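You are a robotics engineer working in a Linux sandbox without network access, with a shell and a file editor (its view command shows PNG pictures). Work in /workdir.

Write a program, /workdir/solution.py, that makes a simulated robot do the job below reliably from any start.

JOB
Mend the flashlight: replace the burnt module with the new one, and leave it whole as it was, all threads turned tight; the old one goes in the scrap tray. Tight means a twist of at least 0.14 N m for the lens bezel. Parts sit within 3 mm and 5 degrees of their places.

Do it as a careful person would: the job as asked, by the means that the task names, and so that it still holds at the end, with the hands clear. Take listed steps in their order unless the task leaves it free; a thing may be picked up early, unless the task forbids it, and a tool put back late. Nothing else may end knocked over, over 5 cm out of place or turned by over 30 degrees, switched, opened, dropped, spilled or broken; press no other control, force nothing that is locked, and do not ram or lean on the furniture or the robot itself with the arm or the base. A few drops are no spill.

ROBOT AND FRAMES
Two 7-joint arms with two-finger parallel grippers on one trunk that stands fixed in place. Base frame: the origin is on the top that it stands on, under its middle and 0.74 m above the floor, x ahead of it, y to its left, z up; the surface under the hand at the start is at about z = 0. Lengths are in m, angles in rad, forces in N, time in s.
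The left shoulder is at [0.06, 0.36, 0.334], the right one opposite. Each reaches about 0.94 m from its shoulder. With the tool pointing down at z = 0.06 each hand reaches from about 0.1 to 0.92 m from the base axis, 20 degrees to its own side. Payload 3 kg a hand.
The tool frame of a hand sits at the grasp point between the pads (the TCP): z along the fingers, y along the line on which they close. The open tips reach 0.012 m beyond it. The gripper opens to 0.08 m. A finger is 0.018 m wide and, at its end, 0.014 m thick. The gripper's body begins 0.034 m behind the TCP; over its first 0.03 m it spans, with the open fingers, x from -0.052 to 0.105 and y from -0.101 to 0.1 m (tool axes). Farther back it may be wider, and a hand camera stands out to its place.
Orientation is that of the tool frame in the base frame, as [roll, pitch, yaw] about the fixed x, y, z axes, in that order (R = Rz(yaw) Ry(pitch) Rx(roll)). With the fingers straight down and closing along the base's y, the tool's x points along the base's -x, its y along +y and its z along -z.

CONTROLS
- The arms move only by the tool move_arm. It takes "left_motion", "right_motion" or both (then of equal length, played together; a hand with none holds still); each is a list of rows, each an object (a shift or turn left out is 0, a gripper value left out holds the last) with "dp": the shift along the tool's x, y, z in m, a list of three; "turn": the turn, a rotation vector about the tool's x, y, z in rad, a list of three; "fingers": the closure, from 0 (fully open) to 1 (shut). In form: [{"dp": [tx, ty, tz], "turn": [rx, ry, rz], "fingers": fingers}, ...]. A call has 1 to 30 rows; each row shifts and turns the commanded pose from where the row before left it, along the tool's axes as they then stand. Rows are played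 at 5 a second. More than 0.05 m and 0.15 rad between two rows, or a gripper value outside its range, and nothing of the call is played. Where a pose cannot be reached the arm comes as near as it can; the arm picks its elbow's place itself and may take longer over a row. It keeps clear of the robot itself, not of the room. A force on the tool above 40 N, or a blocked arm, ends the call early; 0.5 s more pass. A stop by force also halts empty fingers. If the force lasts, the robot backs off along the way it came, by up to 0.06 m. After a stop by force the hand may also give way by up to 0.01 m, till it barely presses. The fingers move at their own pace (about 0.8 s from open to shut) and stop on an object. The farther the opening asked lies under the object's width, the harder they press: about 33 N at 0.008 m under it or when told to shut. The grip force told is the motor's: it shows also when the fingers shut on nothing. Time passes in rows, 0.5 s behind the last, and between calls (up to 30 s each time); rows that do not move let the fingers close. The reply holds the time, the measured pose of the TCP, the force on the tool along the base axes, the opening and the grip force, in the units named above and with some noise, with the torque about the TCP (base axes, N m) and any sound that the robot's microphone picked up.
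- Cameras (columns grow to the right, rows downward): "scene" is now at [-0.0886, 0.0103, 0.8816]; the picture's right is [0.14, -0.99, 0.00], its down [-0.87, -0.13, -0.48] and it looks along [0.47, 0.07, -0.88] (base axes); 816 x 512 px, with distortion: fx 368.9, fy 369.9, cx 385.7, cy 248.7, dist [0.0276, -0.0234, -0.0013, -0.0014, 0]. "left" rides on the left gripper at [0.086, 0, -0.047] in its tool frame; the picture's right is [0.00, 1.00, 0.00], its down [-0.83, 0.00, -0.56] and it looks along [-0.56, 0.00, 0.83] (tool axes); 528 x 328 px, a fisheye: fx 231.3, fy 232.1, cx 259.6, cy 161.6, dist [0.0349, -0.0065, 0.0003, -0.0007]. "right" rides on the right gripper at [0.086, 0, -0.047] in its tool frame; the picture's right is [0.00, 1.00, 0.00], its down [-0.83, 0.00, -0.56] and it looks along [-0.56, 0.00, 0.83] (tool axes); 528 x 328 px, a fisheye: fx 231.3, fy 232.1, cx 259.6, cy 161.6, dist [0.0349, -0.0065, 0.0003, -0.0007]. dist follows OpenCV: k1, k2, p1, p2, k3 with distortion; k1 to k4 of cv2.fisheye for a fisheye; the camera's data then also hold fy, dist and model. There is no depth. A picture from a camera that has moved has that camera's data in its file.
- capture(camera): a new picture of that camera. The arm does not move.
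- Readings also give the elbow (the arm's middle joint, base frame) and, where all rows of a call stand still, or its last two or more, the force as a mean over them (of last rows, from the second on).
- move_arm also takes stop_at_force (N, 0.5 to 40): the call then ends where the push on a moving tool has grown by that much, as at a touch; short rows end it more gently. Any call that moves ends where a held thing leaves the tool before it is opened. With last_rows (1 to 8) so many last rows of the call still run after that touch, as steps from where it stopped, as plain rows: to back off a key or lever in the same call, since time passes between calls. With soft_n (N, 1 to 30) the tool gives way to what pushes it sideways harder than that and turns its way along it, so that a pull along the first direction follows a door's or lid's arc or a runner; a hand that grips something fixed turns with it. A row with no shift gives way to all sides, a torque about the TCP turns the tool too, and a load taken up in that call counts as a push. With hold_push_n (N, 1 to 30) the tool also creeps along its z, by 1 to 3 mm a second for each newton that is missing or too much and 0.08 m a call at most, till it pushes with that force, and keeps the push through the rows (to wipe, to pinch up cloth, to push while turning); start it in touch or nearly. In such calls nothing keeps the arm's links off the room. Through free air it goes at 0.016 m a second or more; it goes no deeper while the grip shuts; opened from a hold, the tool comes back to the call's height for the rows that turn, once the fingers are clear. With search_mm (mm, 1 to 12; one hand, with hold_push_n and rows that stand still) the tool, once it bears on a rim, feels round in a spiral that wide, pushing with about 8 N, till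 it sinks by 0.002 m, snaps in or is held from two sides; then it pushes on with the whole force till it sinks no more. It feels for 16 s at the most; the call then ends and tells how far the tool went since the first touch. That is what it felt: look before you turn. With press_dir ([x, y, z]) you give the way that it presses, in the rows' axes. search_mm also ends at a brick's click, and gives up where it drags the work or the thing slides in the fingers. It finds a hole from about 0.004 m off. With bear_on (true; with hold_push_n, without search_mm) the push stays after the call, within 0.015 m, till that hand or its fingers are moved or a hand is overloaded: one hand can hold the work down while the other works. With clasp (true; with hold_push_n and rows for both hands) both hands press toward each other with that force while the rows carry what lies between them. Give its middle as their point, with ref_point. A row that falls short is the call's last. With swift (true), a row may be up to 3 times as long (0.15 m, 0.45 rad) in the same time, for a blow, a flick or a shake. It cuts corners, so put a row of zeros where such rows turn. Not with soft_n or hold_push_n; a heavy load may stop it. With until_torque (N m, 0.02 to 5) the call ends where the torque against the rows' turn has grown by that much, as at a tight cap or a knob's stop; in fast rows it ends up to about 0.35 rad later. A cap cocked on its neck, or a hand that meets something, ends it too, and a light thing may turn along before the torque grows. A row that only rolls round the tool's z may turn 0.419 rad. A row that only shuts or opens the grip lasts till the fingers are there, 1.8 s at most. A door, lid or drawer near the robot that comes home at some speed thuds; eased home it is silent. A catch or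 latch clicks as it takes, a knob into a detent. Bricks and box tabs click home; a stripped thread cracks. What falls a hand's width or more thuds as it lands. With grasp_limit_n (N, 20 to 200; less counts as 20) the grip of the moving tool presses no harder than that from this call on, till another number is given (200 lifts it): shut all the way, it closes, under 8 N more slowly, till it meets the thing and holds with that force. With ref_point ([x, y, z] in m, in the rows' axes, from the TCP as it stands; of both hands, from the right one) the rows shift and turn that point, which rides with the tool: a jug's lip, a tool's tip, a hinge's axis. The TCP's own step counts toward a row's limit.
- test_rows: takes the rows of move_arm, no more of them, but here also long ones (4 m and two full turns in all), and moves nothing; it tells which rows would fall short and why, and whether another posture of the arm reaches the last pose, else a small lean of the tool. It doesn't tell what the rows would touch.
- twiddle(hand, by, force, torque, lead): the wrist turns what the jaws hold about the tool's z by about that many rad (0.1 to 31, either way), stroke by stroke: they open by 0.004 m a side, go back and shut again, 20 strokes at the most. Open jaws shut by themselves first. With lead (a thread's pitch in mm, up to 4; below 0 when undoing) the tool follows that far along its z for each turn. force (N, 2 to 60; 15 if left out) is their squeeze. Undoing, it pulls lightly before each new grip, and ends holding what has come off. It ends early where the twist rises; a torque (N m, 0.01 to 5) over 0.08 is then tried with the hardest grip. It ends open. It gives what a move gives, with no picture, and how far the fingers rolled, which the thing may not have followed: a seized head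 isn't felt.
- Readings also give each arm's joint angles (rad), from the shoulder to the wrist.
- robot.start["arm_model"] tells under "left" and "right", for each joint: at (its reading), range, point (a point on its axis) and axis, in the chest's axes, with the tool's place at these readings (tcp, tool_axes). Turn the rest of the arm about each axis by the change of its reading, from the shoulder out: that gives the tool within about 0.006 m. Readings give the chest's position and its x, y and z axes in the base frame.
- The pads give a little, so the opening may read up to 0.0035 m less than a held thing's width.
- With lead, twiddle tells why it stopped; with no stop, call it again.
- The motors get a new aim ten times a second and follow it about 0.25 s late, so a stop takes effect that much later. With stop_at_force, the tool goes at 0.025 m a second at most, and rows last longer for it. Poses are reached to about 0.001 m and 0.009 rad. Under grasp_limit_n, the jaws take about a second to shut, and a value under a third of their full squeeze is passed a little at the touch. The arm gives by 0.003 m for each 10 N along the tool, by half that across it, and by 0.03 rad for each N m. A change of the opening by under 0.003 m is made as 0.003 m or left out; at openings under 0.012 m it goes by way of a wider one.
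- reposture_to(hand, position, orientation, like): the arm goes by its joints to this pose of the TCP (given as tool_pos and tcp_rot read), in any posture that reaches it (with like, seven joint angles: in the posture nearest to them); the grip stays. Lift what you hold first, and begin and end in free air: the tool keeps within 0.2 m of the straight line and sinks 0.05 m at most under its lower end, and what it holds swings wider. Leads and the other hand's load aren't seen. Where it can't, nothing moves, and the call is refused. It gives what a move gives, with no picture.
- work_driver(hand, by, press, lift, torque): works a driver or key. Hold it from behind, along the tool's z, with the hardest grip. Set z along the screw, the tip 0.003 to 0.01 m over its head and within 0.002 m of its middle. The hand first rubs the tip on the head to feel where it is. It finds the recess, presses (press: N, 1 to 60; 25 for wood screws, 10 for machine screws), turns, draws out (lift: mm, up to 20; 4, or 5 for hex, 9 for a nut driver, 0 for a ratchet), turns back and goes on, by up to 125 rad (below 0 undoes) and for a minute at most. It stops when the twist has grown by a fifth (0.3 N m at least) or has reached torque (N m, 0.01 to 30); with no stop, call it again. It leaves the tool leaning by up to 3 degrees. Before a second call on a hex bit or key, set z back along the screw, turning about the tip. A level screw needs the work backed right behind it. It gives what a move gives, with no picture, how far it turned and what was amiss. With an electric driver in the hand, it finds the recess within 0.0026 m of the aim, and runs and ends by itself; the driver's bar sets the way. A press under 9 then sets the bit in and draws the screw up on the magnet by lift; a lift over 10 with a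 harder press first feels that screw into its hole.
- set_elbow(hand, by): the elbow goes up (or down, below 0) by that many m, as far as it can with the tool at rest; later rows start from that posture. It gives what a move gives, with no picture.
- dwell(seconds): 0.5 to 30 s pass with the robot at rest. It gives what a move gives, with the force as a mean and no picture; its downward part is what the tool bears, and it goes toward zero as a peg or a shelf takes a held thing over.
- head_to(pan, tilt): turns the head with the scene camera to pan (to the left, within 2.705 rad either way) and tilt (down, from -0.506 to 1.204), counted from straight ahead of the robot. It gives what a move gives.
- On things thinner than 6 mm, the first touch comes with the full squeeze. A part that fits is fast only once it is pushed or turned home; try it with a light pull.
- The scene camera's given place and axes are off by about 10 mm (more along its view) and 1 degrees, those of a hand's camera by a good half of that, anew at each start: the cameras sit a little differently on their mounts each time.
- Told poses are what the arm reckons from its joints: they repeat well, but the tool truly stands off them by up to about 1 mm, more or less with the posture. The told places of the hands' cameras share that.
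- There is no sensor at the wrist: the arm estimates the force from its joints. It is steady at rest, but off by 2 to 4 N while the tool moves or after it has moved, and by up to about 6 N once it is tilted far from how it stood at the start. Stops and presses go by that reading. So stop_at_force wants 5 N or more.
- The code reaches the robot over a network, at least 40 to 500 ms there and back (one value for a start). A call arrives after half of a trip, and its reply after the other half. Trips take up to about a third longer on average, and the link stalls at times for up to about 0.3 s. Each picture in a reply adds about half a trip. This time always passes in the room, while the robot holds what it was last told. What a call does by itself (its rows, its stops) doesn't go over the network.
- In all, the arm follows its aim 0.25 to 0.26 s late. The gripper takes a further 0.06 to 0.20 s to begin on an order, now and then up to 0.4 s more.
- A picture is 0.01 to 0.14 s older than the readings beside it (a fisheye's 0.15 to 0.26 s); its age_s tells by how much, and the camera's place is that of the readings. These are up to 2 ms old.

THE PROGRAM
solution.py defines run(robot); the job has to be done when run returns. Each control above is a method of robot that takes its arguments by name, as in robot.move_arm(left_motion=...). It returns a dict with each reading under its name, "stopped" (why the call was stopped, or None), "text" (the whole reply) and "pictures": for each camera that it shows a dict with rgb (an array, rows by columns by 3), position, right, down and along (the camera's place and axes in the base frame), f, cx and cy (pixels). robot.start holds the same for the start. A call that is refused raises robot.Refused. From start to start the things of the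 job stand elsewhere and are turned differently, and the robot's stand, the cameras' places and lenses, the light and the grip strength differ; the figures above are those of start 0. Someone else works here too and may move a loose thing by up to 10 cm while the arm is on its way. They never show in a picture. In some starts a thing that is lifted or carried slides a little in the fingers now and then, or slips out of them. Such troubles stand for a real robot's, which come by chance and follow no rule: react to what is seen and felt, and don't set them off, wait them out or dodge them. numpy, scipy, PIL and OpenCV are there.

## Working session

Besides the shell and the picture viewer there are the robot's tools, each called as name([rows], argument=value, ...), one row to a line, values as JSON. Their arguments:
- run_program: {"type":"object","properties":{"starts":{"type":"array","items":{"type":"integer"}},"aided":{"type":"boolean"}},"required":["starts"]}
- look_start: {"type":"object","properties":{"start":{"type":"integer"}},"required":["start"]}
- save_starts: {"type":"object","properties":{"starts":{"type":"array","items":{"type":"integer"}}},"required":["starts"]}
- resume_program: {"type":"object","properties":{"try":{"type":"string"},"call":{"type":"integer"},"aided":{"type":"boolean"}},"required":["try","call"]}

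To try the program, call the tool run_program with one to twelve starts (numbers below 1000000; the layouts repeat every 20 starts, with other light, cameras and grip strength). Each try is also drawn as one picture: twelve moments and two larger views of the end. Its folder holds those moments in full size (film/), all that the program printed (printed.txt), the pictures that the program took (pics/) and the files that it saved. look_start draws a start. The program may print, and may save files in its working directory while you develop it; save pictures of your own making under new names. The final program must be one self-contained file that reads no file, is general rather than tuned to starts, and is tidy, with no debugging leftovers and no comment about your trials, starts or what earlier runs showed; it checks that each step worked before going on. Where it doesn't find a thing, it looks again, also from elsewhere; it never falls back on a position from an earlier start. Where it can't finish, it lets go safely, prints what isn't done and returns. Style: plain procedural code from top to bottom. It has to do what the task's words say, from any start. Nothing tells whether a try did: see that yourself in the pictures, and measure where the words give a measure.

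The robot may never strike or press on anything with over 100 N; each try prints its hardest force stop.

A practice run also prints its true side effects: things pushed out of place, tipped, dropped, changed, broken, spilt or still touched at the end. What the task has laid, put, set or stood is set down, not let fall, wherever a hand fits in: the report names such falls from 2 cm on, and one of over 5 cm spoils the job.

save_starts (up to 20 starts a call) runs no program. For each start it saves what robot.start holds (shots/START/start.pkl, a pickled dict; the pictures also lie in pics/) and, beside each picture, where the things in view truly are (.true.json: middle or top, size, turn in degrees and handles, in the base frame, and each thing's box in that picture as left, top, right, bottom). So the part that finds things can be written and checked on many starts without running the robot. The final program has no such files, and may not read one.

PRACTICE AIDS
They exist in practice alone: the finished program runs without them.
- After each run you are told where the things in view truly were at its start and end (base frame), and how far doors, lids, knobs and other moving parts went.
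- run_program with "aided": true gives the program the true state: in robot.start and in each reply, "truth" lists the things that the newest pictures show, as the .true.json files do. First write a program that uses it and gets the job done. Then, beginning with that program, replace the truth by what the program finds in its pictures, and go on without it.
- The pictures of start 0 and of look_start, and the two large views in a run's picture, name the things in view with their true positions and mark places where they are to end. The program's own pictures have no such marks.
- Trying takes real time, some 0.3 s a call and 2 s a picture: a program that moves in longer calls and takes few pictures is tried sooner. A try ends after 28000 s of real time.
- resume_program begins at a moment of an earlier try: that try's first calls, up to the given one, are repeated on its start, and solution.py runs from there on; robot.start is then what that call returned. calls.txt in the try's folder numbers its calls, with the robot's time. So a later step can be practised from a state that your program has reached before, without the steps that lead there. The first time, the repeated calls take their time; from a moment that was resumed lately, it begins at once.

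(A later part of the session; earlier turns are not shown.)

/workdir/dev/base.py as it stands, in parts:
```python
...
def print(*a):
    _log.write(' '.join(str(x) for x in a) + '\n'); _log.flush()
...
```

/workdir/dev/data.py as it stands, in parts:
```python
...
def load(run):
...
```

```bash
cd /workdir/dev; for f in data.py vlib.py cal2.py ev2.py ev4.py ev5.py ev6.py ev7.py ev8.py ev10.py; do echo "#### $f"; cat $f; done; ls ../runs | tail -20; ls ../my | head -80
```

```text
#### data.py
import pickle, glob, os, re, numpy as np, cv2
def load(run):
    out=[]
    with open(run+'/meta.pkl','rb') as f:
        while True:
            try: out.append(pickle.load(f))
            except EOFError: break
    files=sorted(p for p in glob.glob(run+'/pics/*.png') if not os.path.basename(p).startswith('000_'))
    files.sort(key=lambda p:int(os.path.basename(p).split('_')[0]))
    assert len(files)==len(out),(run,len(files),len(out))
    for m,p in zip(out,files):
        m['file']=p
    return out
def pic(m):
    d=dict(m['pic']); d['rgb']=cv2.imread(m['file'])[...,::-1].copy(); return d
TRUE = {"bezel": "lens bezel", "reflector": "reflector", "burnt module": "burnt module", "new module": "new module"}
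def truth(m,name):
    name=TRUE.get(name,name)
    for t in m['truth'] or []:
        if t['name']==name and not (name=='scrap tray' and 'top' not in t): return t
RUNS=sorted(glob.glob('/workdir/runs/016_*')+glob.glob('/workdir/runs/017_*'))
#### vlib.py
import sys, math, numpy as np, cv2, warnings
sys.path.insert(0,'/workdir/dev')
from data import *
from scipy.ndimage import map_coordinates
exec(open('/workdir/dev/p1_head.py').read())
exec(open('/workdir/dev/q2_vision.py').read())
def getpic(m):
    p=pic(m)
    for k in ('position','right','down','along'): p[k]=np.array(p[k],float)
    return p
def draw(view, items, box=None, scale=3, gamma=0.6):
    im=(255*(view.picture['rgb'][...,::-1]/255.)**gamma).astype(np.uint8)
    x0,y0,x1,y1=box or (0,0,im.shape[1],im.shape[0])
    im=cv2.resize(im[y0:y1,x0:x1],None,fx=scale,fy=scale,interpolation=cv2.INTER_CUBIC)
    for px,col in items:
        for u,v in px:
            if np.isfinite(u): cv2.circle(im,(int(round(((u-x0+0.5)*scale-0.5)*16)),int(round(((v-y0+0.5)*scale-0.5)*16))),20,col,-1,cv2.LINE_AA,4)
    return im
def pix(view,outline,place): return project(view,lay_out(view,outline,place)[0])
exec(open('/workdir/dev/q2b_models.py').read())
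#### cal2.py
from vlib import *
out={}
rng=np.random.default_rng(0)
for r in RUNS:
    ms=load(r); lamp=np.array(truth(ms[0],'bezel')['centre'][:2])
    for hand in HANDS:
        pics=[getpic(m) for m in ms if m['tag']=='calib' and m['camera']==hand]
        mount,pl,q=solve_mount(pics,lamp+rng.normal(0,0.004,2),rng.normal(0,0.03))
        out[r,hand]=(mount,pl)
        print(r[-7:],hand[0],(mount[:3]*1e3).round(1),np.degrees(mount[3:]).round(2),((pl[:2]-lamp)*1e3).round(1),round(math.degrees(pl[3]),2),round(q,2))
pickle.dump(out,open('mounts.pkl','wb'))
#### ev2.py
from vlib import *
mounts=pickle.load(open('mounts.pkl','rb'))
D={}
for r in RUNS:
    for m in load(r):
        tag=m['tag']; kind,_,name=tag.partition(' ')
        if name not in PARTS or kind not in ('hover','gripped','held','placed','lost'): continue
        t=truth(m,name)
        if not t or t['tilt']>2: continue
        if kind=='hover' and np.linalg.norm(np.array(t['centre'][:2])-m['read'][m['camera']+'_tool_pos'][:2])>0.035: continue
        mo,pl=mounts[r,m['camera']]
        c=np.array(t['centre'])
        if kind in('hover','placed') : c[2]={'bezel':0.0235,'reflector':0.016,'new module':0.013,'burnt module':0.017}[name] if c[2]<0.1 else PARTS[name].seat
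        D.setdefault((name,kind,c[2]>0.12),[]).append((make_view(getpic(m),mo),np.append(c,0)))
def est(label,keys,mk,x0):
    S=sum([D.get(k,[]) for k in keys],[]); x=np.array(x0,float)
    for reach in (4,3,2,2):
        tr=[trace(v,mk(*x/1e3),p,reach) for v,p in S]
        x=least_squares(lambda x:np.concatenate([misfit(v,mk(*x/1e3),p,t) for (v,p),t in zip(S,tr)]),x,loss='cauchy',f_scale=1.0).x
    print(label,x.round(2),'seen',np.mean([np.isfinite(t[0][:,0]).mean() for t in tr]).round(2))
K=lambda n,ks,l=(False,):[(n,k,a) for k in ks for a in l]
hp=('hover','placed')
est('refl rim hover',K('reflector',hp),lambda r,z:ring(r,z,z,4*LIGHT),[22,14])
est('refl rim hover lamp',K('reflector',hp,(True,)),lambda r,z:ring(r,z,z,4*LIGHT),[22,14])
est('refl rim gripped',K('reflector',('gripped','held'),(False,True)),lambda r,z:ring(r,z,z,4*LIGHT),[22,14])
est('refl hole',K('reflector',hp),lambda r,z:ring(r,z,z,-3*LIGHT),[4,-1])
est('refl foot',K('reflector',hp),lambda r,z:ring(r,z,None,-12*LIGHT),[22,-14])
est('mod disc',K('new module',hp),lambda r,z:ring(r,z,z,4*BLUE),[9,11])
est('mod disc lamp',K('new module',hp,(True,)),lambda r,z:ring(r,z,z,4*BLUE),[9,11])
est('mod disc gripped',K('new module',('gripped',)),lambda r,z:ring(r,z,z,4*BLUE),[9,11])
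est('mod foot',K('new module',hp+('gripped',)),lambda r,z:ring(r,z,None,4*WARM),[10,-11])
est('mod top',K('new module',hp),lambda r,z:ring(r,None,z,4*WARM),[11,10])
est('burnt top',K('burnt module',hp,(False,True)),lambda r,z:ring(r,None,z,-3*RED),[11,9])
est('burnt foot',K('burnt module',hp+('held',),(False,)),lambda r,z:ring(r,z,None,-3*RED),[10,-11])
est('bezel foot',K('bezel',hp+('gripped','held')),lambda r,z:ring(r,z,None,-12*LIGHT),[27,-21.5])
est('bezel lip',K('bezel',hp+('gripped','held')),lambda r,z:ring(r,None,z,-12*LIGHT),[24.8,21.5])
est('bezel lip hover',K('bezel',hp),lambda r,z:ring(r,None,z,-12*LIGHT),[24.8,21.5])
est('bezel lip near',K('bezel',hp),lambda r,z:ring(r,z,None,-12*LIGHT),[24.8,21.5])
rows=[]
for k in [('bezel','held',True),('reflector','gripped',False),('reflector','held',True),('new module','gripped',False),('new module','held',True),('burnt module','gripped',True)]:
    rows.append(np.hstack([draw(v,[(pix(v,OUTLINES[k[0]],p),(0,255,0))],(180,160,340,320),1.6) for v,p in D[k][2:9]]))
cv2.imwrite('/workdir/my/s1.png',np.vstack(rows))
#### ev4.py
from vlib import *
import json,time
mounts=pickle.load(open('mounts.pkl','rb'))
LAMP=np.vstack([ring(0.0222,0.1565,0.1565,3*LIGHT,56),HOLDER])
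def second(v,o,mid,span,step,yaws,true,excl):
    return search(v,o,mid,span,step,yaws,lambda p:np.linalg.norm(p[:,:2]-true[:2],axis=1)>excl)
S=[]
for r in RUNS:
    m=load(r)[0]; S.append((r[-7:],getpic(m),np.array(truth(m,'bezel')['centre'])))
for s in range(0,20,2):
    st=pickle.load(open(f'/workdir/shots/{s}/start.pkl','rb')); tr=json.load(open(f'/workdir/shots/{s}/pics/000_scene.true.json'))
    tr=tr if isinstance(tr,list) else tr.get('things',tr)
    t=[t for t in tr if t['name']=='lens bezel']
    if t:
        p=st['pictures']['scene']
        for k in ('position','right','down','along'): p[k]=np.array(p[k],float)
        S.append((s,p,np.array(t[0]['centre'])))
for n,p,c in S:
    v=make_view(p); t0=time.time()
    o=OUTLINES['reflector'][:40]
    o=np.vstack([ring(0.0222,0.1565,0.1565,3*LIGHT,24),ring(0.027,0.117,None,-2*WARM,24),ring(0.028,None,0.163,-0*LIGHT,2)])
    a=search(v,LAMP,[0.4,0,0],0.35,0.005); t1=time.time()-t0
    b=second(v,LAMP,[0.4,0,0],0.35,0.005,(0,),a,0.04)
    print(n,((a[:2]-c[:2])*1e3).round(0),match(v,LAMP,a,0.004).round(2),'false',match(v,LAMP,b,0.004).round(2),b[:2].round(2),round(t1,1))
#### ev5.py
from vlib import *
mounts=pickle.load(open('mounts.pkl','rb'))
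LEAF=edge(np.column_stack([np.zeros(40),np.linspace(-0.15,0.15,40)]),np.tile([-1,0],(40,1)),MAT_Z,MAT_Z,2*LIGHT)
for r in RUNS:
    ms=load(r); st=None
    t=truth(ms[0],'scrap tray'); tt=np.array(t['top'])
    lf=[truth(m,'flashlight leaflet') for m in ms]; lf=[l for l in lf if l][0]
    ly=math.radians(lf['yaw']+90); foot=np.array(lf['centre'][:2])-0.0965*np.array([math.cos(ly),math.sin(ly)])
    line=''
    for m in [m for m in ms if m['tag']=='calib'][:5:4]:
        mo,pl=mounts[r,m['camera']]; v=make_view(getpic(m),mo)
        a=fit(v,TRAY,search(v,TRAY,[*pl[:2],0],0.25,0.008,np.arange(0,math.pi,0.13)),(0,1,3))
        b=search(v,TRAY,[*pl[:2],0],0.25,0.008,np.arange(0,math.pi,0.13),lambda p:np.linalg.norm(p[:,:2]-tt[:2],axis=1)>0.05)
        dy=(math.degrees(a[3])-t['yaw']+90)%180-90
        line+=' | tray %s %.1f s %.2f f %.2f'%(((a[:2]-tt[:2])*1e3).round(0),dy,match(v,TRAY,a,0.004),match(v,TRAY,b,0.004))
        a=search(v,LEAF,[pl[0]+0.19,pl[1],0],0.12,0.006,np.arange(-0.5,0.51,0.04),lambda p:abs(p[:,1]-pl[1])<0.004)
        a=fit(v,LEAF,a,(0,3))
        line+=' leaf %.0f %.1f s %.2f'%((a[:2]-foot)@[math.cos(ly),math.sin(ly)]*1e3,math.degrees(a[3]-ly),match(v,LEAF,a,0.004))
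    print(r[-7:],line)
#### ev6.py
from vlib import *
mounts=pickle.load(open('mounts.pkl','rb'))
Z={'bezel':0.0235,'reflector':0.016,'new module':0.013}
res={}; bad=[]
for r in RUNS:
    ms=load(r)
    lf=[truth(m,'flashlight leaflet') for m in ms]; lf=[l for l in lf if l][0]
    ly=math.radians(lf['yaw']+90); n=np.array([math.cos(ly),math.sin(ly)]); foot=np.array(lf['centre'][:2])-0.0965*n
    for i,m in enumerate(ms):
        if m['camera']=='scene' or m['tag'].split()[0] in('gripped','held'): continue
        if m['tag']=='calib' and i%5 not in (0,1): continue
        mo,pl=mounts[r,m['camera']]; v=make_view(getpic(m),mo)
        for name in Z:
            t=truth(m,name); o=OUTLINES[name]
            c=np.array(t['centre']) if t else np.array([9,9,9.])
            ok=lambda p:((p[:,:2]-foot)@n<-PARTS[name].radius)&(p[:,0]>0.1)&(np.linalg.norm(p[:,:2]-c[:2],axis=1)>0.025 if c[2]<0.1 else True)&(np.linalg.norm(p[:,:2]-pl[:2],axis=1)>0.05)
            b=fit(v,o,search(v,o,[*pl[:2],Z[name]],0.28,0.004,allowed=ok)); f=match(v,o,b)
            s=np.nan
            u=project(v,c)
            if c[2]<0.1 and 40<u[0]<490 and 30<u[1]<215:
                a=fit(v,o,search(v,o,c,0.008,0.004)); s=match(v,o,a)
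            res.setdefault(name,[]).append((s,f,np.linalg.norm(v.eye-c)))
            bad.append((name,f,m['file'],b,mo,m))
for name,a in res.items():
    a=np.array(a); s=a[np.isfinite(a[:,0])]
    print(name,'true pct 5/10/25/50',np.percentile(s[:,0],[5,10,25,50]).round(2),'false pct 50/90/99/100',np.percentile(a[:,1],[50,90,99,100]).round(2))
rows=[]
for name in Z:
    ims=[]
    for _,f,fn,b,mo,m in sorted([x for x in bad if x[0]==name],key=lambda x:-x[1])[:40:5]:
        v=make_view(getpic(m),mo); u=project(v,b[:3]).astype(int); u=np.clip(u,[60,60],[468,268])
        im=draw(v,[(pix(v,OUTLINES[name],b),(0,255,0))],(u[0]-60,u[1]-60,u[0]+60,u[1]+60),2); cv2.putText(im,'%.2f'%f,(5,20),0,0.6,(0,255,255),2); ims.append(im)
    rows.append(np.hstack(ims))
cv2.imwrite('/workdir/my/s1.png',np.vstack(rows))
#### ev7.py
from vlib import *
mounts=pickle.load(open('mounts.pkl','rb'))
S=[]
for r in RUNS:
    for m in load(r):
        t=truth(m,'bezel')
        if m['camera']=='scene' or not t or t['centre'][2]>0.03 or m['tag'].split()[0] in('gripped','held'): continue
        v=make_view(getpic(m),mounts[r,m['camera']][0]); c=np.array([*t['centre'][:2],0.0235,0])
        u=project(v,c[:3])
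        if not(40<u[0]<490 and 30<u[1]<215): continue
        S.append((v,c,np.linalg.norm(v.eye-c[:3]),m['tag']))
near=[s for s in S if s[3].endswith('bezel') and s[2]<0.2]; far=[s for s in S if s[2]>0.2]
print(len(near),len(far))
for lab,o in [('foot',ring(0.0272,-0.0222,None,-LIGHT)),('top far',ring(0.0275,None,0.0212,-LIGHT)),('lip far',ring(0.0242,None,0.0212,-LIGHT)),('lip near',ring(0.024,0.021,None,-LIGHT)),('top near',ring(0.0275,0.0212,None,LIGHT)),('wide far',ring(0.026,None,0.0212,-LIGHT)),
   ('lip far red',ring(0.0242,None,0.0212,RED)),('lip near red',ring(0.024,0.021,None,RED))]:
  for w in (0.001,0.002,0.004):
    line='%-12s w%.0f'%(lab,w*1e3)
    for G in (near,far):
        a=[]
        for v,c,_,_ in G:
            P,N=lay_out(v,o,c); k=contrast(colours(v,project(v,P-w*N)),colours(v,project(v,P+w*N)),o); a.append(np.nanmedian(k))
        line+='   '+str(np.nanpercentile(a,[5,25,50,75,95]).round(3))
    print(line)
ims=[]
for v,c,d,tag in far[::len(far)//24][:24]:
    u=np.clip(project(v,c[:3]).astype(int),[45,45],[483,283]); ims.append(draw(v,[],(u[0]-45,u[1]-45,u[0]+45,u[1]+45),2.5))
cv2.imwrite('/workdir/my/s1.png',np.vstack([np.hstack(ims[k:k+8]) for k in range(0,24,8)]))
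#### ev8.py
from vlib import *
mounts=pickle.load(open('mounts.pkl','rb'))
S=[]
for r in RUNS:
    ms=load(r)
    lf=[truth(m,'flashlight leaflet') for m in ms]; lf=[l for l in lf if l][0]
    ly=math.radians(lf['yaw']+90); n=np.array([math.cos(ly),math.sin(ly)]); foot=np.array(lf['centre'][:2])-0.0965*n
    for m in ms:
        t=truth(m,'bezel')
        if m['camera']=='scene' or not t or t['centre'][2]>0.03 or m['tag'].split()[0] in('gripped','held'): continue
        mo,pl=mounts[r,m['camera']]
        v=make_view(getpic(m),mo); c=np.array([*t['centre'][:2],0.0235,0])
        u=project(v,c[:3])
        S.append((v,c,np.linalg.norm(v.eye-c[:3]),m['tag'],40<u[0]<490 and 30<u[1]<215,foot,n,pl))
near=[s for s in S if s[4] and s[3].endswith('bezel') and s[2]<0.2]; far=[s for s in S if s[4] and s[2]>0.2]
def sil(g1,g2,r2,n1=60,n2=40): return np.vstack([ring(0.0272,-0.0222,None,-g1*LIGHT,n1),ring(r2,None,0.0212,-g2*LIGHT,n2)])
V={'sil 10/10 .0242':sil(10,10,0.0242),'sil 8/8 .025':sil(8,8,0.025),'sil 15/15 .0245':sil(15,15,0.0245),
   '+lipnear red':np.vstack([sil(10,10,0.0244),ring(0.024,0.021,0.021,30*RED,24)]),
   '+topnear':np.vstack([sil(10,10,0.0244),ring(0.0275,0.0212,None,12*LIGHT,24)])}
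for lab,o in V.items():
  for w in (0.002,0.003):
    line='%-16s w%.0f'%(lab,w*1e3)
    for G in (near,far):
        a=[];e=[]
        for v,c,*_ in G:
            p=fit(v,o,search(v,o,c[:3]+[0.001,0.0015,0],0.012,0.004)); a.append(match(v,o,p,w)); e.append(np.linalg.norm(p[:2]-c[:2])*1e3)
        line+='  s'+str(np.percentile(a,[0,10,50]).round(2))+' e'+str(np.percentile(e,[50,90,100]).round(1))
    f=[]
    for v,c,d,tag,vis,foot,n,pl in S[::3]:
        ok=lambda p:((p[:,:2]-foot)@n<-0.028)&(p[:,0]>0.1)&(np.linalg.norm(p[:,:2]-c[:2],axis=1)>0.025)&(np.linalg.norm(p[:,:2]-pl[:2],axis=1)>0.07)&(project(v,p[:,:3])[:,1]<215)
        f.append(match(v,o,fit(v,o,search(v,o,[*pl[:2],0.0235],0.28,0.004,allowed=ok)),w))
    print(line,'false',np.percentile(f,[50,90,100]).round(2))
#### ev10.py
from vlib import *
mounts=pickle.load(open('mounts.pkl','rb'))
B=np.vstack([ring(0.0272,-0.0222,None,-10*LIGHT,60),ring(0.0244,None,0.0212,-10*LIGHT)])
LIP=ring(0.0244,None,0.0212,-10*LIGHT); FOOT=ring(0.0265,-0.0245,None,-3*WARM)
res={}; ims=[]
for r in RUNS:
    for m in load(r):
        t=truth(m,'bezel')
        if m['tag'] not in ('hover whole','loose','done','hover bezel') or not t or t['centre'][2]<0.1: continue
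        mo,pl=mounts[r,m['camera']]; v=make_view(getpic(m),mo); row=[]
        for o in (LIP,FOOT,B):
            P=np.array([[*pl[:2],z,0] for z in np.arange(0.135,0.156,0.0005)])
            p=fit(v,o,P[np.argmax(match(v,o,P,0.001))],(2,)); row+=[p[2]*1e3,match(v,o,p)]
        res.setdefault(m['tag'],[]).append(row)
        if len(ims)<12 and m['tag']!='hover bezel': ims.append(draw(v,[(pix(v,B,p),(0,255,0))],(190,90,330,240),2.2))
for k,a in res.items():
    a=np.array(a); print(k,'\n mean',a.mean(0).round(2),'\n min ',a.min(0).round(2),'\n max ',a.max(0).round(2))
cv2.imwrite('/workdir/my/s1.png',np.vstack([np.hstack(ims[k:k+6]) for k in range(0,12,6)]))
CARTON=rectangle([0.12,0.10],0.0,0.15,4*WARM)
for r in RUNS:
    ms=load(r); t=[truth(m,'carton of reflectors') for m in ms]; t=[x for x in t if x][0]; line=''
    for m in [m for m in ms if m['tag']=='calib'][::5]:
        mo,pl=mounts[r,m['camera']]; v=make_view(getpic(m),mo)
        a=search(v,CARTON,[pl[0]+0.1,pl[1],0],0.55,0.012,np.arange(0,math.pi,0.2))
        a=fit(v,CARTON,a,(0,1,3))
        line+=' %s %.0f s %.2f'%(((a[:2]-t['centre'][:2])*1e3).round(0),math.degrees(a[3]),match(v,CARTON,a,0.008))
    print(r[-7:],t['size'],t['yaw'],line)
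011_start0
012_start0
013_start0
014_start0
015_start1
015_start11
016_start1
016_start11
017_start22
017_start23
017_start24
017_start25
017_start26
017_start27
017_start28
017_start29
017_start30
017_start32
017_start33
017_start35
s1.png
s2.png
sheet0.png
sheet12.png
sheet16.png
sheet4.png
sheet8.png
z.png
z2.png
```

View /workdir/start0/pics/000_scene.png

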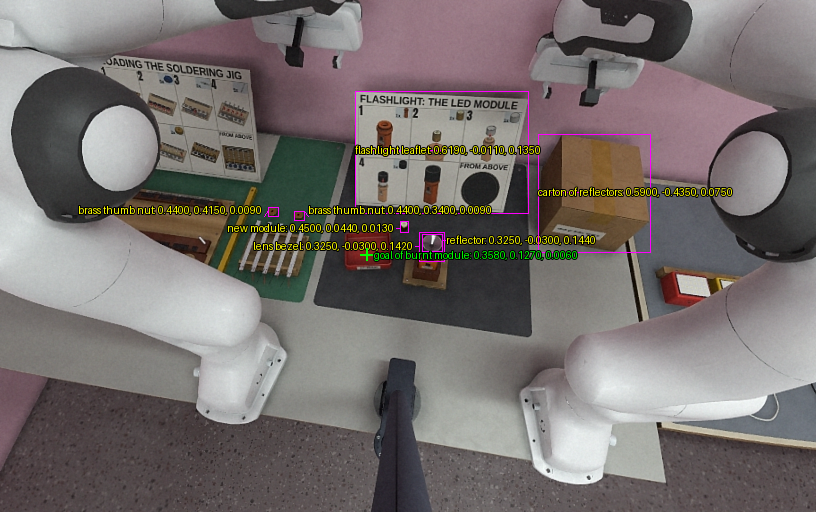

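```bash
cd /workdir/dev; cat > lay.py <<'EOF'
import json,glob,numpy as np
for s in range(20):
    T={}
    for f in glob.glob(f'/workdir/shots/{s}/pics/*.true.json'):
        tr=json.load(open(f)); tr=tr if isinstance(tr,list) else tr.get('things',tr)
        for t in tr: T.setdefault(t['name'],t)
    L=np.array(T['lens bezel']['centre'][:2]) if 'lens bezel' in T else None
    def rel(n):
        if n not in T or L is None: return '-'
        t=T[n]; c=np.array(t.get('centre',t.get('top'))[:2])-L
        return '%s y%s'%(c.round(3),t.get('yaw'))
    print(s,L,'tray',rel('scrap tray'),'mod',rel('new module'),'leaf',rel('flashlight leaflet'),'cart',rel('carton of reflectors'))
print(sorted(T))
EOF
python3 lay.py; cat ../runs/017_start23/log.txt | grep -v "^   mv" | head -70
```

```text
0 [ 0.325 -0.03 ] tray [0.033 0.157] y-78.0 mod [0.125 0.074] y136.0 leaf [0.294 0.019] y-85.0 cart [ 0.265 -0.405] y-94.0
1 [ 0.325 -0.03 ] tray [-0.04   0.159] y-74.0 mod [-0.055 -0.085] y-87.0 leaf [0.219 0.028] y-88.0 cart [ 0.265 -0.405] y-94.0
2 [0.325 0.07 ] tray [ 0.078 -0.149] y-113.0 mod [-0.09   0.005] y137.0 leaf [ 0.299 -0.017] y-87.0 cart [ 0.265 -0.405] y-94.0
3 [ 0.325 -0.03 ] tray [0.012 0.183] y-80.0 mod [ 0.059 -0.074] y-23.0 leaf [0.228 0.027] y-81.0 cart [ 0.265 -0.405] y-94.0
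4 [ 0.325 -0.13 ] tray [0.067 0.164] y-102.0 mod [-0.09  -0.003] y133.0 leaf [ 0.272 -0.016] y-97.0 cart [ 0.265 -0.405] y-94.0
5 [ 0.325 -0.03 ] tray [-0.031  0.121] y-73.0 mod [0.11  0.005] y-78.0 leaf [ 0.291 -0.013] y-96.0 cart [ 0.265 -0.405] y-94.0
6 [0.325 0.07 ] tray [0.102 0.083] y-93.0 mod [-0.053 -0.075] y54.0 leaf [ 0.287 -0.026] y-91.0 cart [ 0.265 -0.405] y-94.0
7 [ 0.325 -0.03 ] tray [0.032 0.124] y-105.0 mod [-0.01  -0.161] y102.0 leaf [0.259 0.029] y-97.0 cart [ 0.265 -0.405] y-94.0
8 [ 0.325 -0.03 ] tray [-0.004  0.178] y-89.0 mod [ 0.001 -0.128] y73.0 leaf [ 0.24  -0.016] y-91.0 cart [ 0.265 -0.405] y-94.0
9 [0.325 0.02 ] tray [0.049 0.152] y-96.0 mod [-0.043 -0.076] y17.0 leaf [ 0.251 -0.014] y-93.0 cart [ 0.265 -0.405] y-94.0
10 [0.275 0.07 ] tray [-0.014  0.146] y-76.0 mod [ 0.075 -0.066] y168.0 leaf [ 0.267 -0.008] y-79.0 cart -
11 [0.275 0.02 ] tray [-0.033  0.173] y-85.0 mod [-0.06   0.024] y-135.0 leaf [ 0.234 -0.016] y-86.0 cart [ 0.265 -0.405] y-94.0
12 [0.325 0.07 ] tray [-0.089 -0.101] y175.0 mod [ 0.098 -0.026] y-170.0 leaf [ 0.245 -0.033] y-91.0 cart [ 0.265 -0.405] y-94.0
13 [ 0.325 -0.03 ] tray [-0.031  0.152] y-107.0 mod [-0.075  0.002] y96.0 leaf [0.263 0.013] y-93.0 cart [ 0.265 -0.405] y-94.0
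14 [0.275 0.02 ] tray [-0.013  0.154] y-96.0 mod [-0.094 -0.168] y-21.0 leaf [ 0.199 -0.023] y-84.0 cart [ 0.265 -0.405] y-94.0
15 [ 0.325 -0.03 ] tray [-0.026  0.155] y-91.0 mod [-0.059 -0.017] y137.0 leaf [0.222 0.012] y-101.0 cart [ 0.265 -0.405] y-94.0
16 [ 0.325 -0.03 ] tray [ 0.01  -0.126] y101.0 mod [-0.088  0.128] y-104.0 leaf [ 0.2   -0.009] y-86.0 cart [ 0.265 -0.405] y-94.0
17 [0.275 0.07 ] tray [-0.029  0.162] y-66.0 mod [-0.014 -0.194] y-128.0 leaf [0.193 0.037] y-87.0 cart [ 0.265 -0.405] y-94.0
18 [ 0.325 -0.03 ] tray [-0.041  0.161] y-80.0 mod [ 0.001 -0.154] y-154.0 leaf [0.249 0.026] y-102.0 cart [ 0.265 -0.405] y-94.0
19 [ 0.325 -0.03 ] tray [0.025 0.149] y-78.0 mod [-0.077 -0.053] y-121.0 leaf [0.233 0.015] y-98.0 cart [ 0.265 -0.405] y-94.0
['brass thumb nut', 'burnt module', 'carton of reflectors', 'flashlight', 'flashlight leaflet', 'lens bezel', 'new module', 'reflector', 'scrap tray']
  pic scene scene new  [0.384, -0.104, 0.013] 0 | refl [0.325, -0.03, 0.144] 0 | lens [0.325, -0.03, 0.142] 0 | burn [0.325, -0.03, 0.131] 0
  pic right calib new  [0.384, -0.104, 0.013] 0 | refl [0.325, -0.03, 0.144] 0 | lens [0.325, -0.03, 0.142] 0 | burn [0.325, -0.03, 0.131] 0
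  pic right calib new  [0.384, -0.104, 0.013] 0 | refl [0.325, -0.03, 0.144] 0 | lens [0.325, -0.03, 0.142] 0 | burn [0.325, -0.03, 0.131] 0
  pic right calib new  [0.384, -0.104, 0.013] 0 | refl [0.325, -0.03, 0.144] 0 | lens [0.325, -0.03, 0.142] 0 | burn [0.325, -0.03, 0.131] 0
  pic right calib new  [0.384, -0.104, 0.013] 0 | refl [0.325, -0.03, 0.144] 0 | lens [0.325, -0.03, 0.142] 0 | burn [0.325, -0.03, 0.131] 0
  pic right calib new  [0.384, -0.104, 0.013] 0 | refl [0.325, -0.03, 0.144] 0 | lens [0.325, -0.03, 0.142] 0 | burn [0.325, -0.03, 0.131] 0
  pic left calib new  [0.384, -0.104, 0.013] 0 | refl [0.325, -0.03, 0.144] 0 | lens [0.325, -0.03, 0.142] 0 | burn [0.325, -0.03, 0.131] 0
  pic left calib new  [0.384, -0.104, 0.013] 0 | refl [0.325, -0.03, 0.144] 0 | lens [0.325, -0.03, 0.142] 0 | burn [0.325, -0.03, 0.131] 0
  pic left calib new  [0.384, -0.104, 0.013] 0 | refl [0.325, -0.03, 0.144] 0 | lens [0.325, -0.03, 0.142] 0 | burn [0.325, -0.03, 0.131] 0
  pic left calib new  [0.384, -0.104, 0.013] 0 | refl [0.325, -0.03, 0.144] 0 | lens [0.325, -0.03, 0.142] 0 | burn [0.325, -0.03, 0.131] 0
  pic left calib new  [0.384, -0.104, 0.013] 0 | refl [0.325, -0.03, 0.144] 0 | lens [0.325, -0.03, 0.142] 0 | burn [0.325, -0.03, 0.131] 0
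  pic left hover whole new  [0.384, -0.104, 0.013] 0 | refl [0.325, -0.03, 0.144] 0 | lens [0.325, -0.03, 0.142] 0 | burn [0.325, -0.03, 0.131] 0
  pic left loose new  [0.384, -0.104, 0.013] 0 | refl [0.324, -0.03, 0.144] 0 | lens [0.325, -0.03, 0.146] 0 | burn [0.325, -0.03, 0.131] 0
BRING bezel mat left tilt 0 grasp [ 0.325 -0.03   0.152] 4.54 0.0 0.028 release [ 0.305 -0.19   0.03 ] 4.01 0.033
  pic left hover bezel new  [0.384, -0.104, 0.013] 0 | refl [0.324, -0.03, 0.144] 0 | lens [0.325, -0.03, 0.146] 0 | burn [0.325, -0.03, 0.131] 0
  pic left gripped bezel new  [0.384, -0.104, 0.013] 0 | refl [0.324, -0.03, 0.144] 0 | lens [0.325, -0.03, 0.146] 0 | burn [0.325, -0.03, 0.131] 0
  pic left held bezel new  [0.384, -0.104, 0.013] 0 | refl [0.324, -0.03, 0.144] 0 | lens [0.306, -0.19, 0.07] 0 | burn [0.325, -0.03, 0.131] 0
DOWN bezel -0.0008 True
  pic left placed bezel new  [0.384, -0.104, 0.013] 0 | refl [0.324, -0.03, 0.144] 0 | lens [0.305, -0.19, 0.023] 0 | burn [0.325, -0.03, 0.131] 0
BRING reflector mat left tilt 0 grasp [ 0.324 -0.03   0.148] 3.14 0.0 0.018 release [ 0.405 -0.22   0.02 ] 2.62 0.028
  pic left hover reflector new  [0.384, -0.104, 0.013] 0 | refl [0.324, -0.03, 0.144] 0 | lens [0.305, -0.19, 0.023] 0 | burn [0.325, -0.03, 0.131] 0
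  pic left gripped reflector new  [0.384, -0.104, 0.013] 0 | refl [0.324, -0.03, 0.144] 0 | lens [0.305, -0.19, 0.023] 0 | burn [0.325, -0.03, 0.131] 0
  pic left held reflector new  [0.384, -0.104, 0.013] 0 | refl [0.405, -0.221, 0.051] 0 | lens [0.305, -0.19, 0.023] 0 | burn [0.325, -0.03, 0.131] 0
DOWN reflector -0.0003 True
  pic left placed reflector new  [0.384, -0.104, 0.013] 0 | refl [0.405, -0.221, 0.016] 0 | lens [0.305, -0.19, 0.023] 0 | burn [0.325, -0.03, 0.131] 0
BRING burnt module tray left tilt 0 grasp [ 0.325 -0.03   0.144] 4.54 0.0 0.005 release [0.337 0.153 0.03 ] 4.19 0.031
  pic left hover burnt module new  [0.384, -0.104, 0.013] 0 | refl [0.405, -0.221, 0.016] 0 | lens [0.305, -0.19, 0.023] 0 | burn [0.325, -0.03, 0.131] 0
  pic left gripped burnt module new  [0.384, -0.104, 0.013] 0 | refl [0.405, -0.221, 0.016] 0 | lens [0.305, -0.19, 0.023] 0 | burn [0.326, -0.03, 0.131] 0
  pic left held burnt module new  [0.384, -0.104, 0.013] 0 | refl [0.405, -0.221, 0.016] 0 | lens [0.305, -0.19, 0.023] 0 | burn [0.338, 0.154, 0.053] 0
DOWN burnt module -0.0002 True
  pic left placed burnt module new  [0.384, -0.104, 0.013] 0 | refl [0.405, -0.221, 0.016] 0 | lens [0.305, -0.19, 0.023] 0 | burn [0.338, 0.153, 0.017] 0
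BRING new module lamp left tilt 0 grasp [ 0.384 -0.104  0.028] 0.0 0.3 0.021 release [ 0.325 -0.03   0.146] 4.54 0.005
  pic left hover new module new  [0.384, -0.104, 0.013] 0 | refl [0.405, -0.221, 0.016] 0 | lens [0.305, -0.19, 0.023] 0 | burn [0.338, 0.153, 0.017] 0
  pic left gripped new module new  [0.384, -0.104, 0.013] 0 | refl [0.405, -0.221, 0.016] 0 | lens [0.305, -0.19, 0.023] 0 | burn [0.338, 0.153, 0.017] 0
  pic left held new module new  [0.325, -0.031, 0.164] 1 | refl [0.405, -0.221, 0.016] 0 | lens [0.305, -0.19, 0.023] 0 | burn [0.338, 0.153, 0.017] 0
DOWN new module 0.0101 True
  pic left placed new module new  [0.326, -0.028, 0.135] 15 | refl [0.405, -0.221, 0.016] 0 | lens [0.305, -0.19, 0.023] 0 | burn [0.338, 0.153, 0.017] 0
BRING reflector lamp left tilt 0 grasp [ 0.405 -0.221  0.02 ] 2.62 0.0 0.028 release [ 0.325 -0.03   0.148] 4.54 0.018
  pic left hover reflector new  [0.326, -0.028, 0.135] 15 | refl [0.4, -0.152, 0.016] 0 | lens [0.305, -0.19, 0.023] 0 | burn [0.338, 0.153, 0.017] 0
MOVED reflector [ 0.405 -0.221  0.016] [ 0.4   -0.152  0.016]
BRING reflector lamp right tilt 0 grasp [ 0.4   -0.152  0.021] 0.0 0.15 0.03 release [ 0.325 -0.03   0.149] 1.75 0.018
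  pic right hover reflector new  [0.326, -0.028, 0.135] 15 | refl [0.4, -0.152, 0.016] 0 | lens [0.305, -0.19, 0.023] 0 | burn [0.338, 0.153, 0.017] 0
  pic right gripped reflector new  [0.326, -0.028, 0.135] 15 | refl [0.4, -0.152, 0.016] 0 | lens [0.305, -0.19, 0.023] 0 | burn [0.338, 0.153, 0.017] 0
  pic right held reflector new  [0.326, -0.028, 0.135] 15 | refl [0.325, -0.03, 0.178] 1 | lens [0.305, -0.19, 0.023] 0 | burn [0.338, 0.153, 0.017] 0
DOWN reflector 0.0006 True
  pic right placed reflector new  [0.326, -0.03, 0.131] 0 | refl [0.325, -0.03, 0.144] 0 | lens [0.305, -0.19, 0.023] 0 | burn [0.338, 0.153, 0.017] 0
BRING bezel lamp left tilt 0 grasp [ 0.305 -0.19   0.03 ] 4.01 0.0 0.033 release [ 0.325 -0.03   0.152] 4.54 0.028
  pic left hover bezel new  [0.326, -0.03, 0.131] 0 | refl [0.325, -0.03, 0.144] 0 | lens [0.305, -0.19, 0.023] 0 | burn [0.338, 0.153, 0.017] 0
  pic left gripped bezel new  [0.326, -0.03, 0.131] 0 | refl [0.325, -0.03, 0.144] 0 | lens [0.305, -0.19, 0.024] 0 | burn [0.338, 0.153, 0.017] 0
  pic left held bezel new  [0.326, -0.03, 0.131] 0 | refl [0.325, -0.03, 0.144] 0 | lens [0.325, -0.03, 0.192] 0 | burn [0.338, 0.153, 0.017] 0
DOWN bezel -0.0008 True
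turned 2.07 None
turned 6.17 None
turned 10.27 None
turned 14.37 None
turned 17.27 None
turned 18.63 stopped in row 15 (left hand): the torque grew by the amount asked; the commanded pose is now the measured one
tight 0.25
  pic left done new  [0.325, -0.03, 0.131] 0 | refl [0.325, -0.03, 0.144] 0 | lens [0.325, -0.03, 0.142] 0 | burn [0.338, 0.153, 0.017] 0
```

```bash
cd /workdir; ls runs/017_start22 runs/017_start22/pics | head -70; python3 - <<'EOF'
import pickle
st=pickle.load(open('/workdir/shots/3/start.pkl','rb'))
print(st.keys())
for k,p in st['pictures'].items(): print(k,{a:(type(b).__name__ if a=='rgb' else b) for a,b in p.items()})
EOF
```

```text
runs/017_start22:
calls.txt
film
film.png
log.txt
meta.pkl
pics
printed.txt
solution.py

runs/017_start22/pics:
000_left.json
000_left.png
000_right.json
000_right.png
000_scene.json
000_scene.png
008_scene.json
008_scene.png
012_left.json
012_left.png
014_left.json
014_left.png
017_left.json
017_left.png
019_left.json
019_left.png
022_left.json
022_left.png
030_right.json
030_right.png
032_right.json
032_right.png
035_right.json
035_right.png
038_right.json
038_right.png
040_right.json
040_right.png
045_right.json
045_right.png
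086_right.json
086_right.png
092_right.json
092_right.png
099_right.json
099_right.png
103_right.json
103_right.png
110_right.json
110_right.png
116_right.json
116_right.png
123_right.json
123_right.png
128_right.json
128_right.png
133_right.json
133_right.png
139_right.json
139_right.png
145_right.json
145_right.png
150_right.json
150_right.png
157_right.json
157_right.png
163_right.json
163_right.png
169_right.json
dict_keys(['stopped', 'text', 't', 'left_tool_pos', 'left_tcp_rot', 'left_force', 'left_moment', 'left_gripper_width', 'left_finger_force', 'left_joint angles', 'left_elbow', 'right_tool_pos', 'right_tcp_rot', 'right_force', 'right_moment', 'right_gripper_width', 'right_finger_force', 'right_joint angles', 'right_elbow', 'chest position', 'chest axes', 'head pan, tilt', 'pictures', 'arm_model'])
scene {'position': array([-0.0843,  0.0177,  0.887 ]), 'right': array([ 0.2275, -0.9738,  0.    ]), 'down': array([-0.82  , -0.1916, -0.5393]), 'along': array([ 0.5252,  0.1227, -0.8421]), 'f': 390.5, 'cx': 385.7, 'cy': 248.7, 'fy': 391.6, 'dist': array([ 0.0276, -0.0234, -0.0013, -0.0014,  0.    ]), 'model': 'radial', 'age_s': 0.056, 'rgb': 'ndarray'}
right {'position': array([ 0.4685, -0.2845,  0.3772]), 'right': array([5.e-04, 1.e+00, 6.e-04]), 'down': array([ 8.273e-01, -8.000e-04,  5.619e-01]), 'along': array([ 5.619e-01,  2.000e-04, -8.273e-01]), 'f': 231.3, 'cx': 259.6, 'cy': 161.6, 'fy': 232.1, 'dist': array([ 0.0349, -0.0065,  0.0003, -0.0007]), 'model': 'fisheye', 'age_s': 0.204, 'rgb': 'ndarray'}
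left {'position': array([0.4883, 0.1898, 0.3787]), 'right': array([2.e-04, 1.e+00, 6.e-04]), 'down': array([ 8.270e-01, -4.000e-04,  5.622e-01]), 'along': array([ 5.622e-01,  4.000e-04, -8.270e-01]), 'f': 231.3, 'cx': 259.6, 'cy': 161.6, 'fy': 232.1, 'dist': array([ 0.0349, -0.0065,  0.0003, -0.0007]), 'model': 'fisheye', 'age_s': 0.248, 'rgb': 'ndarray'}
```

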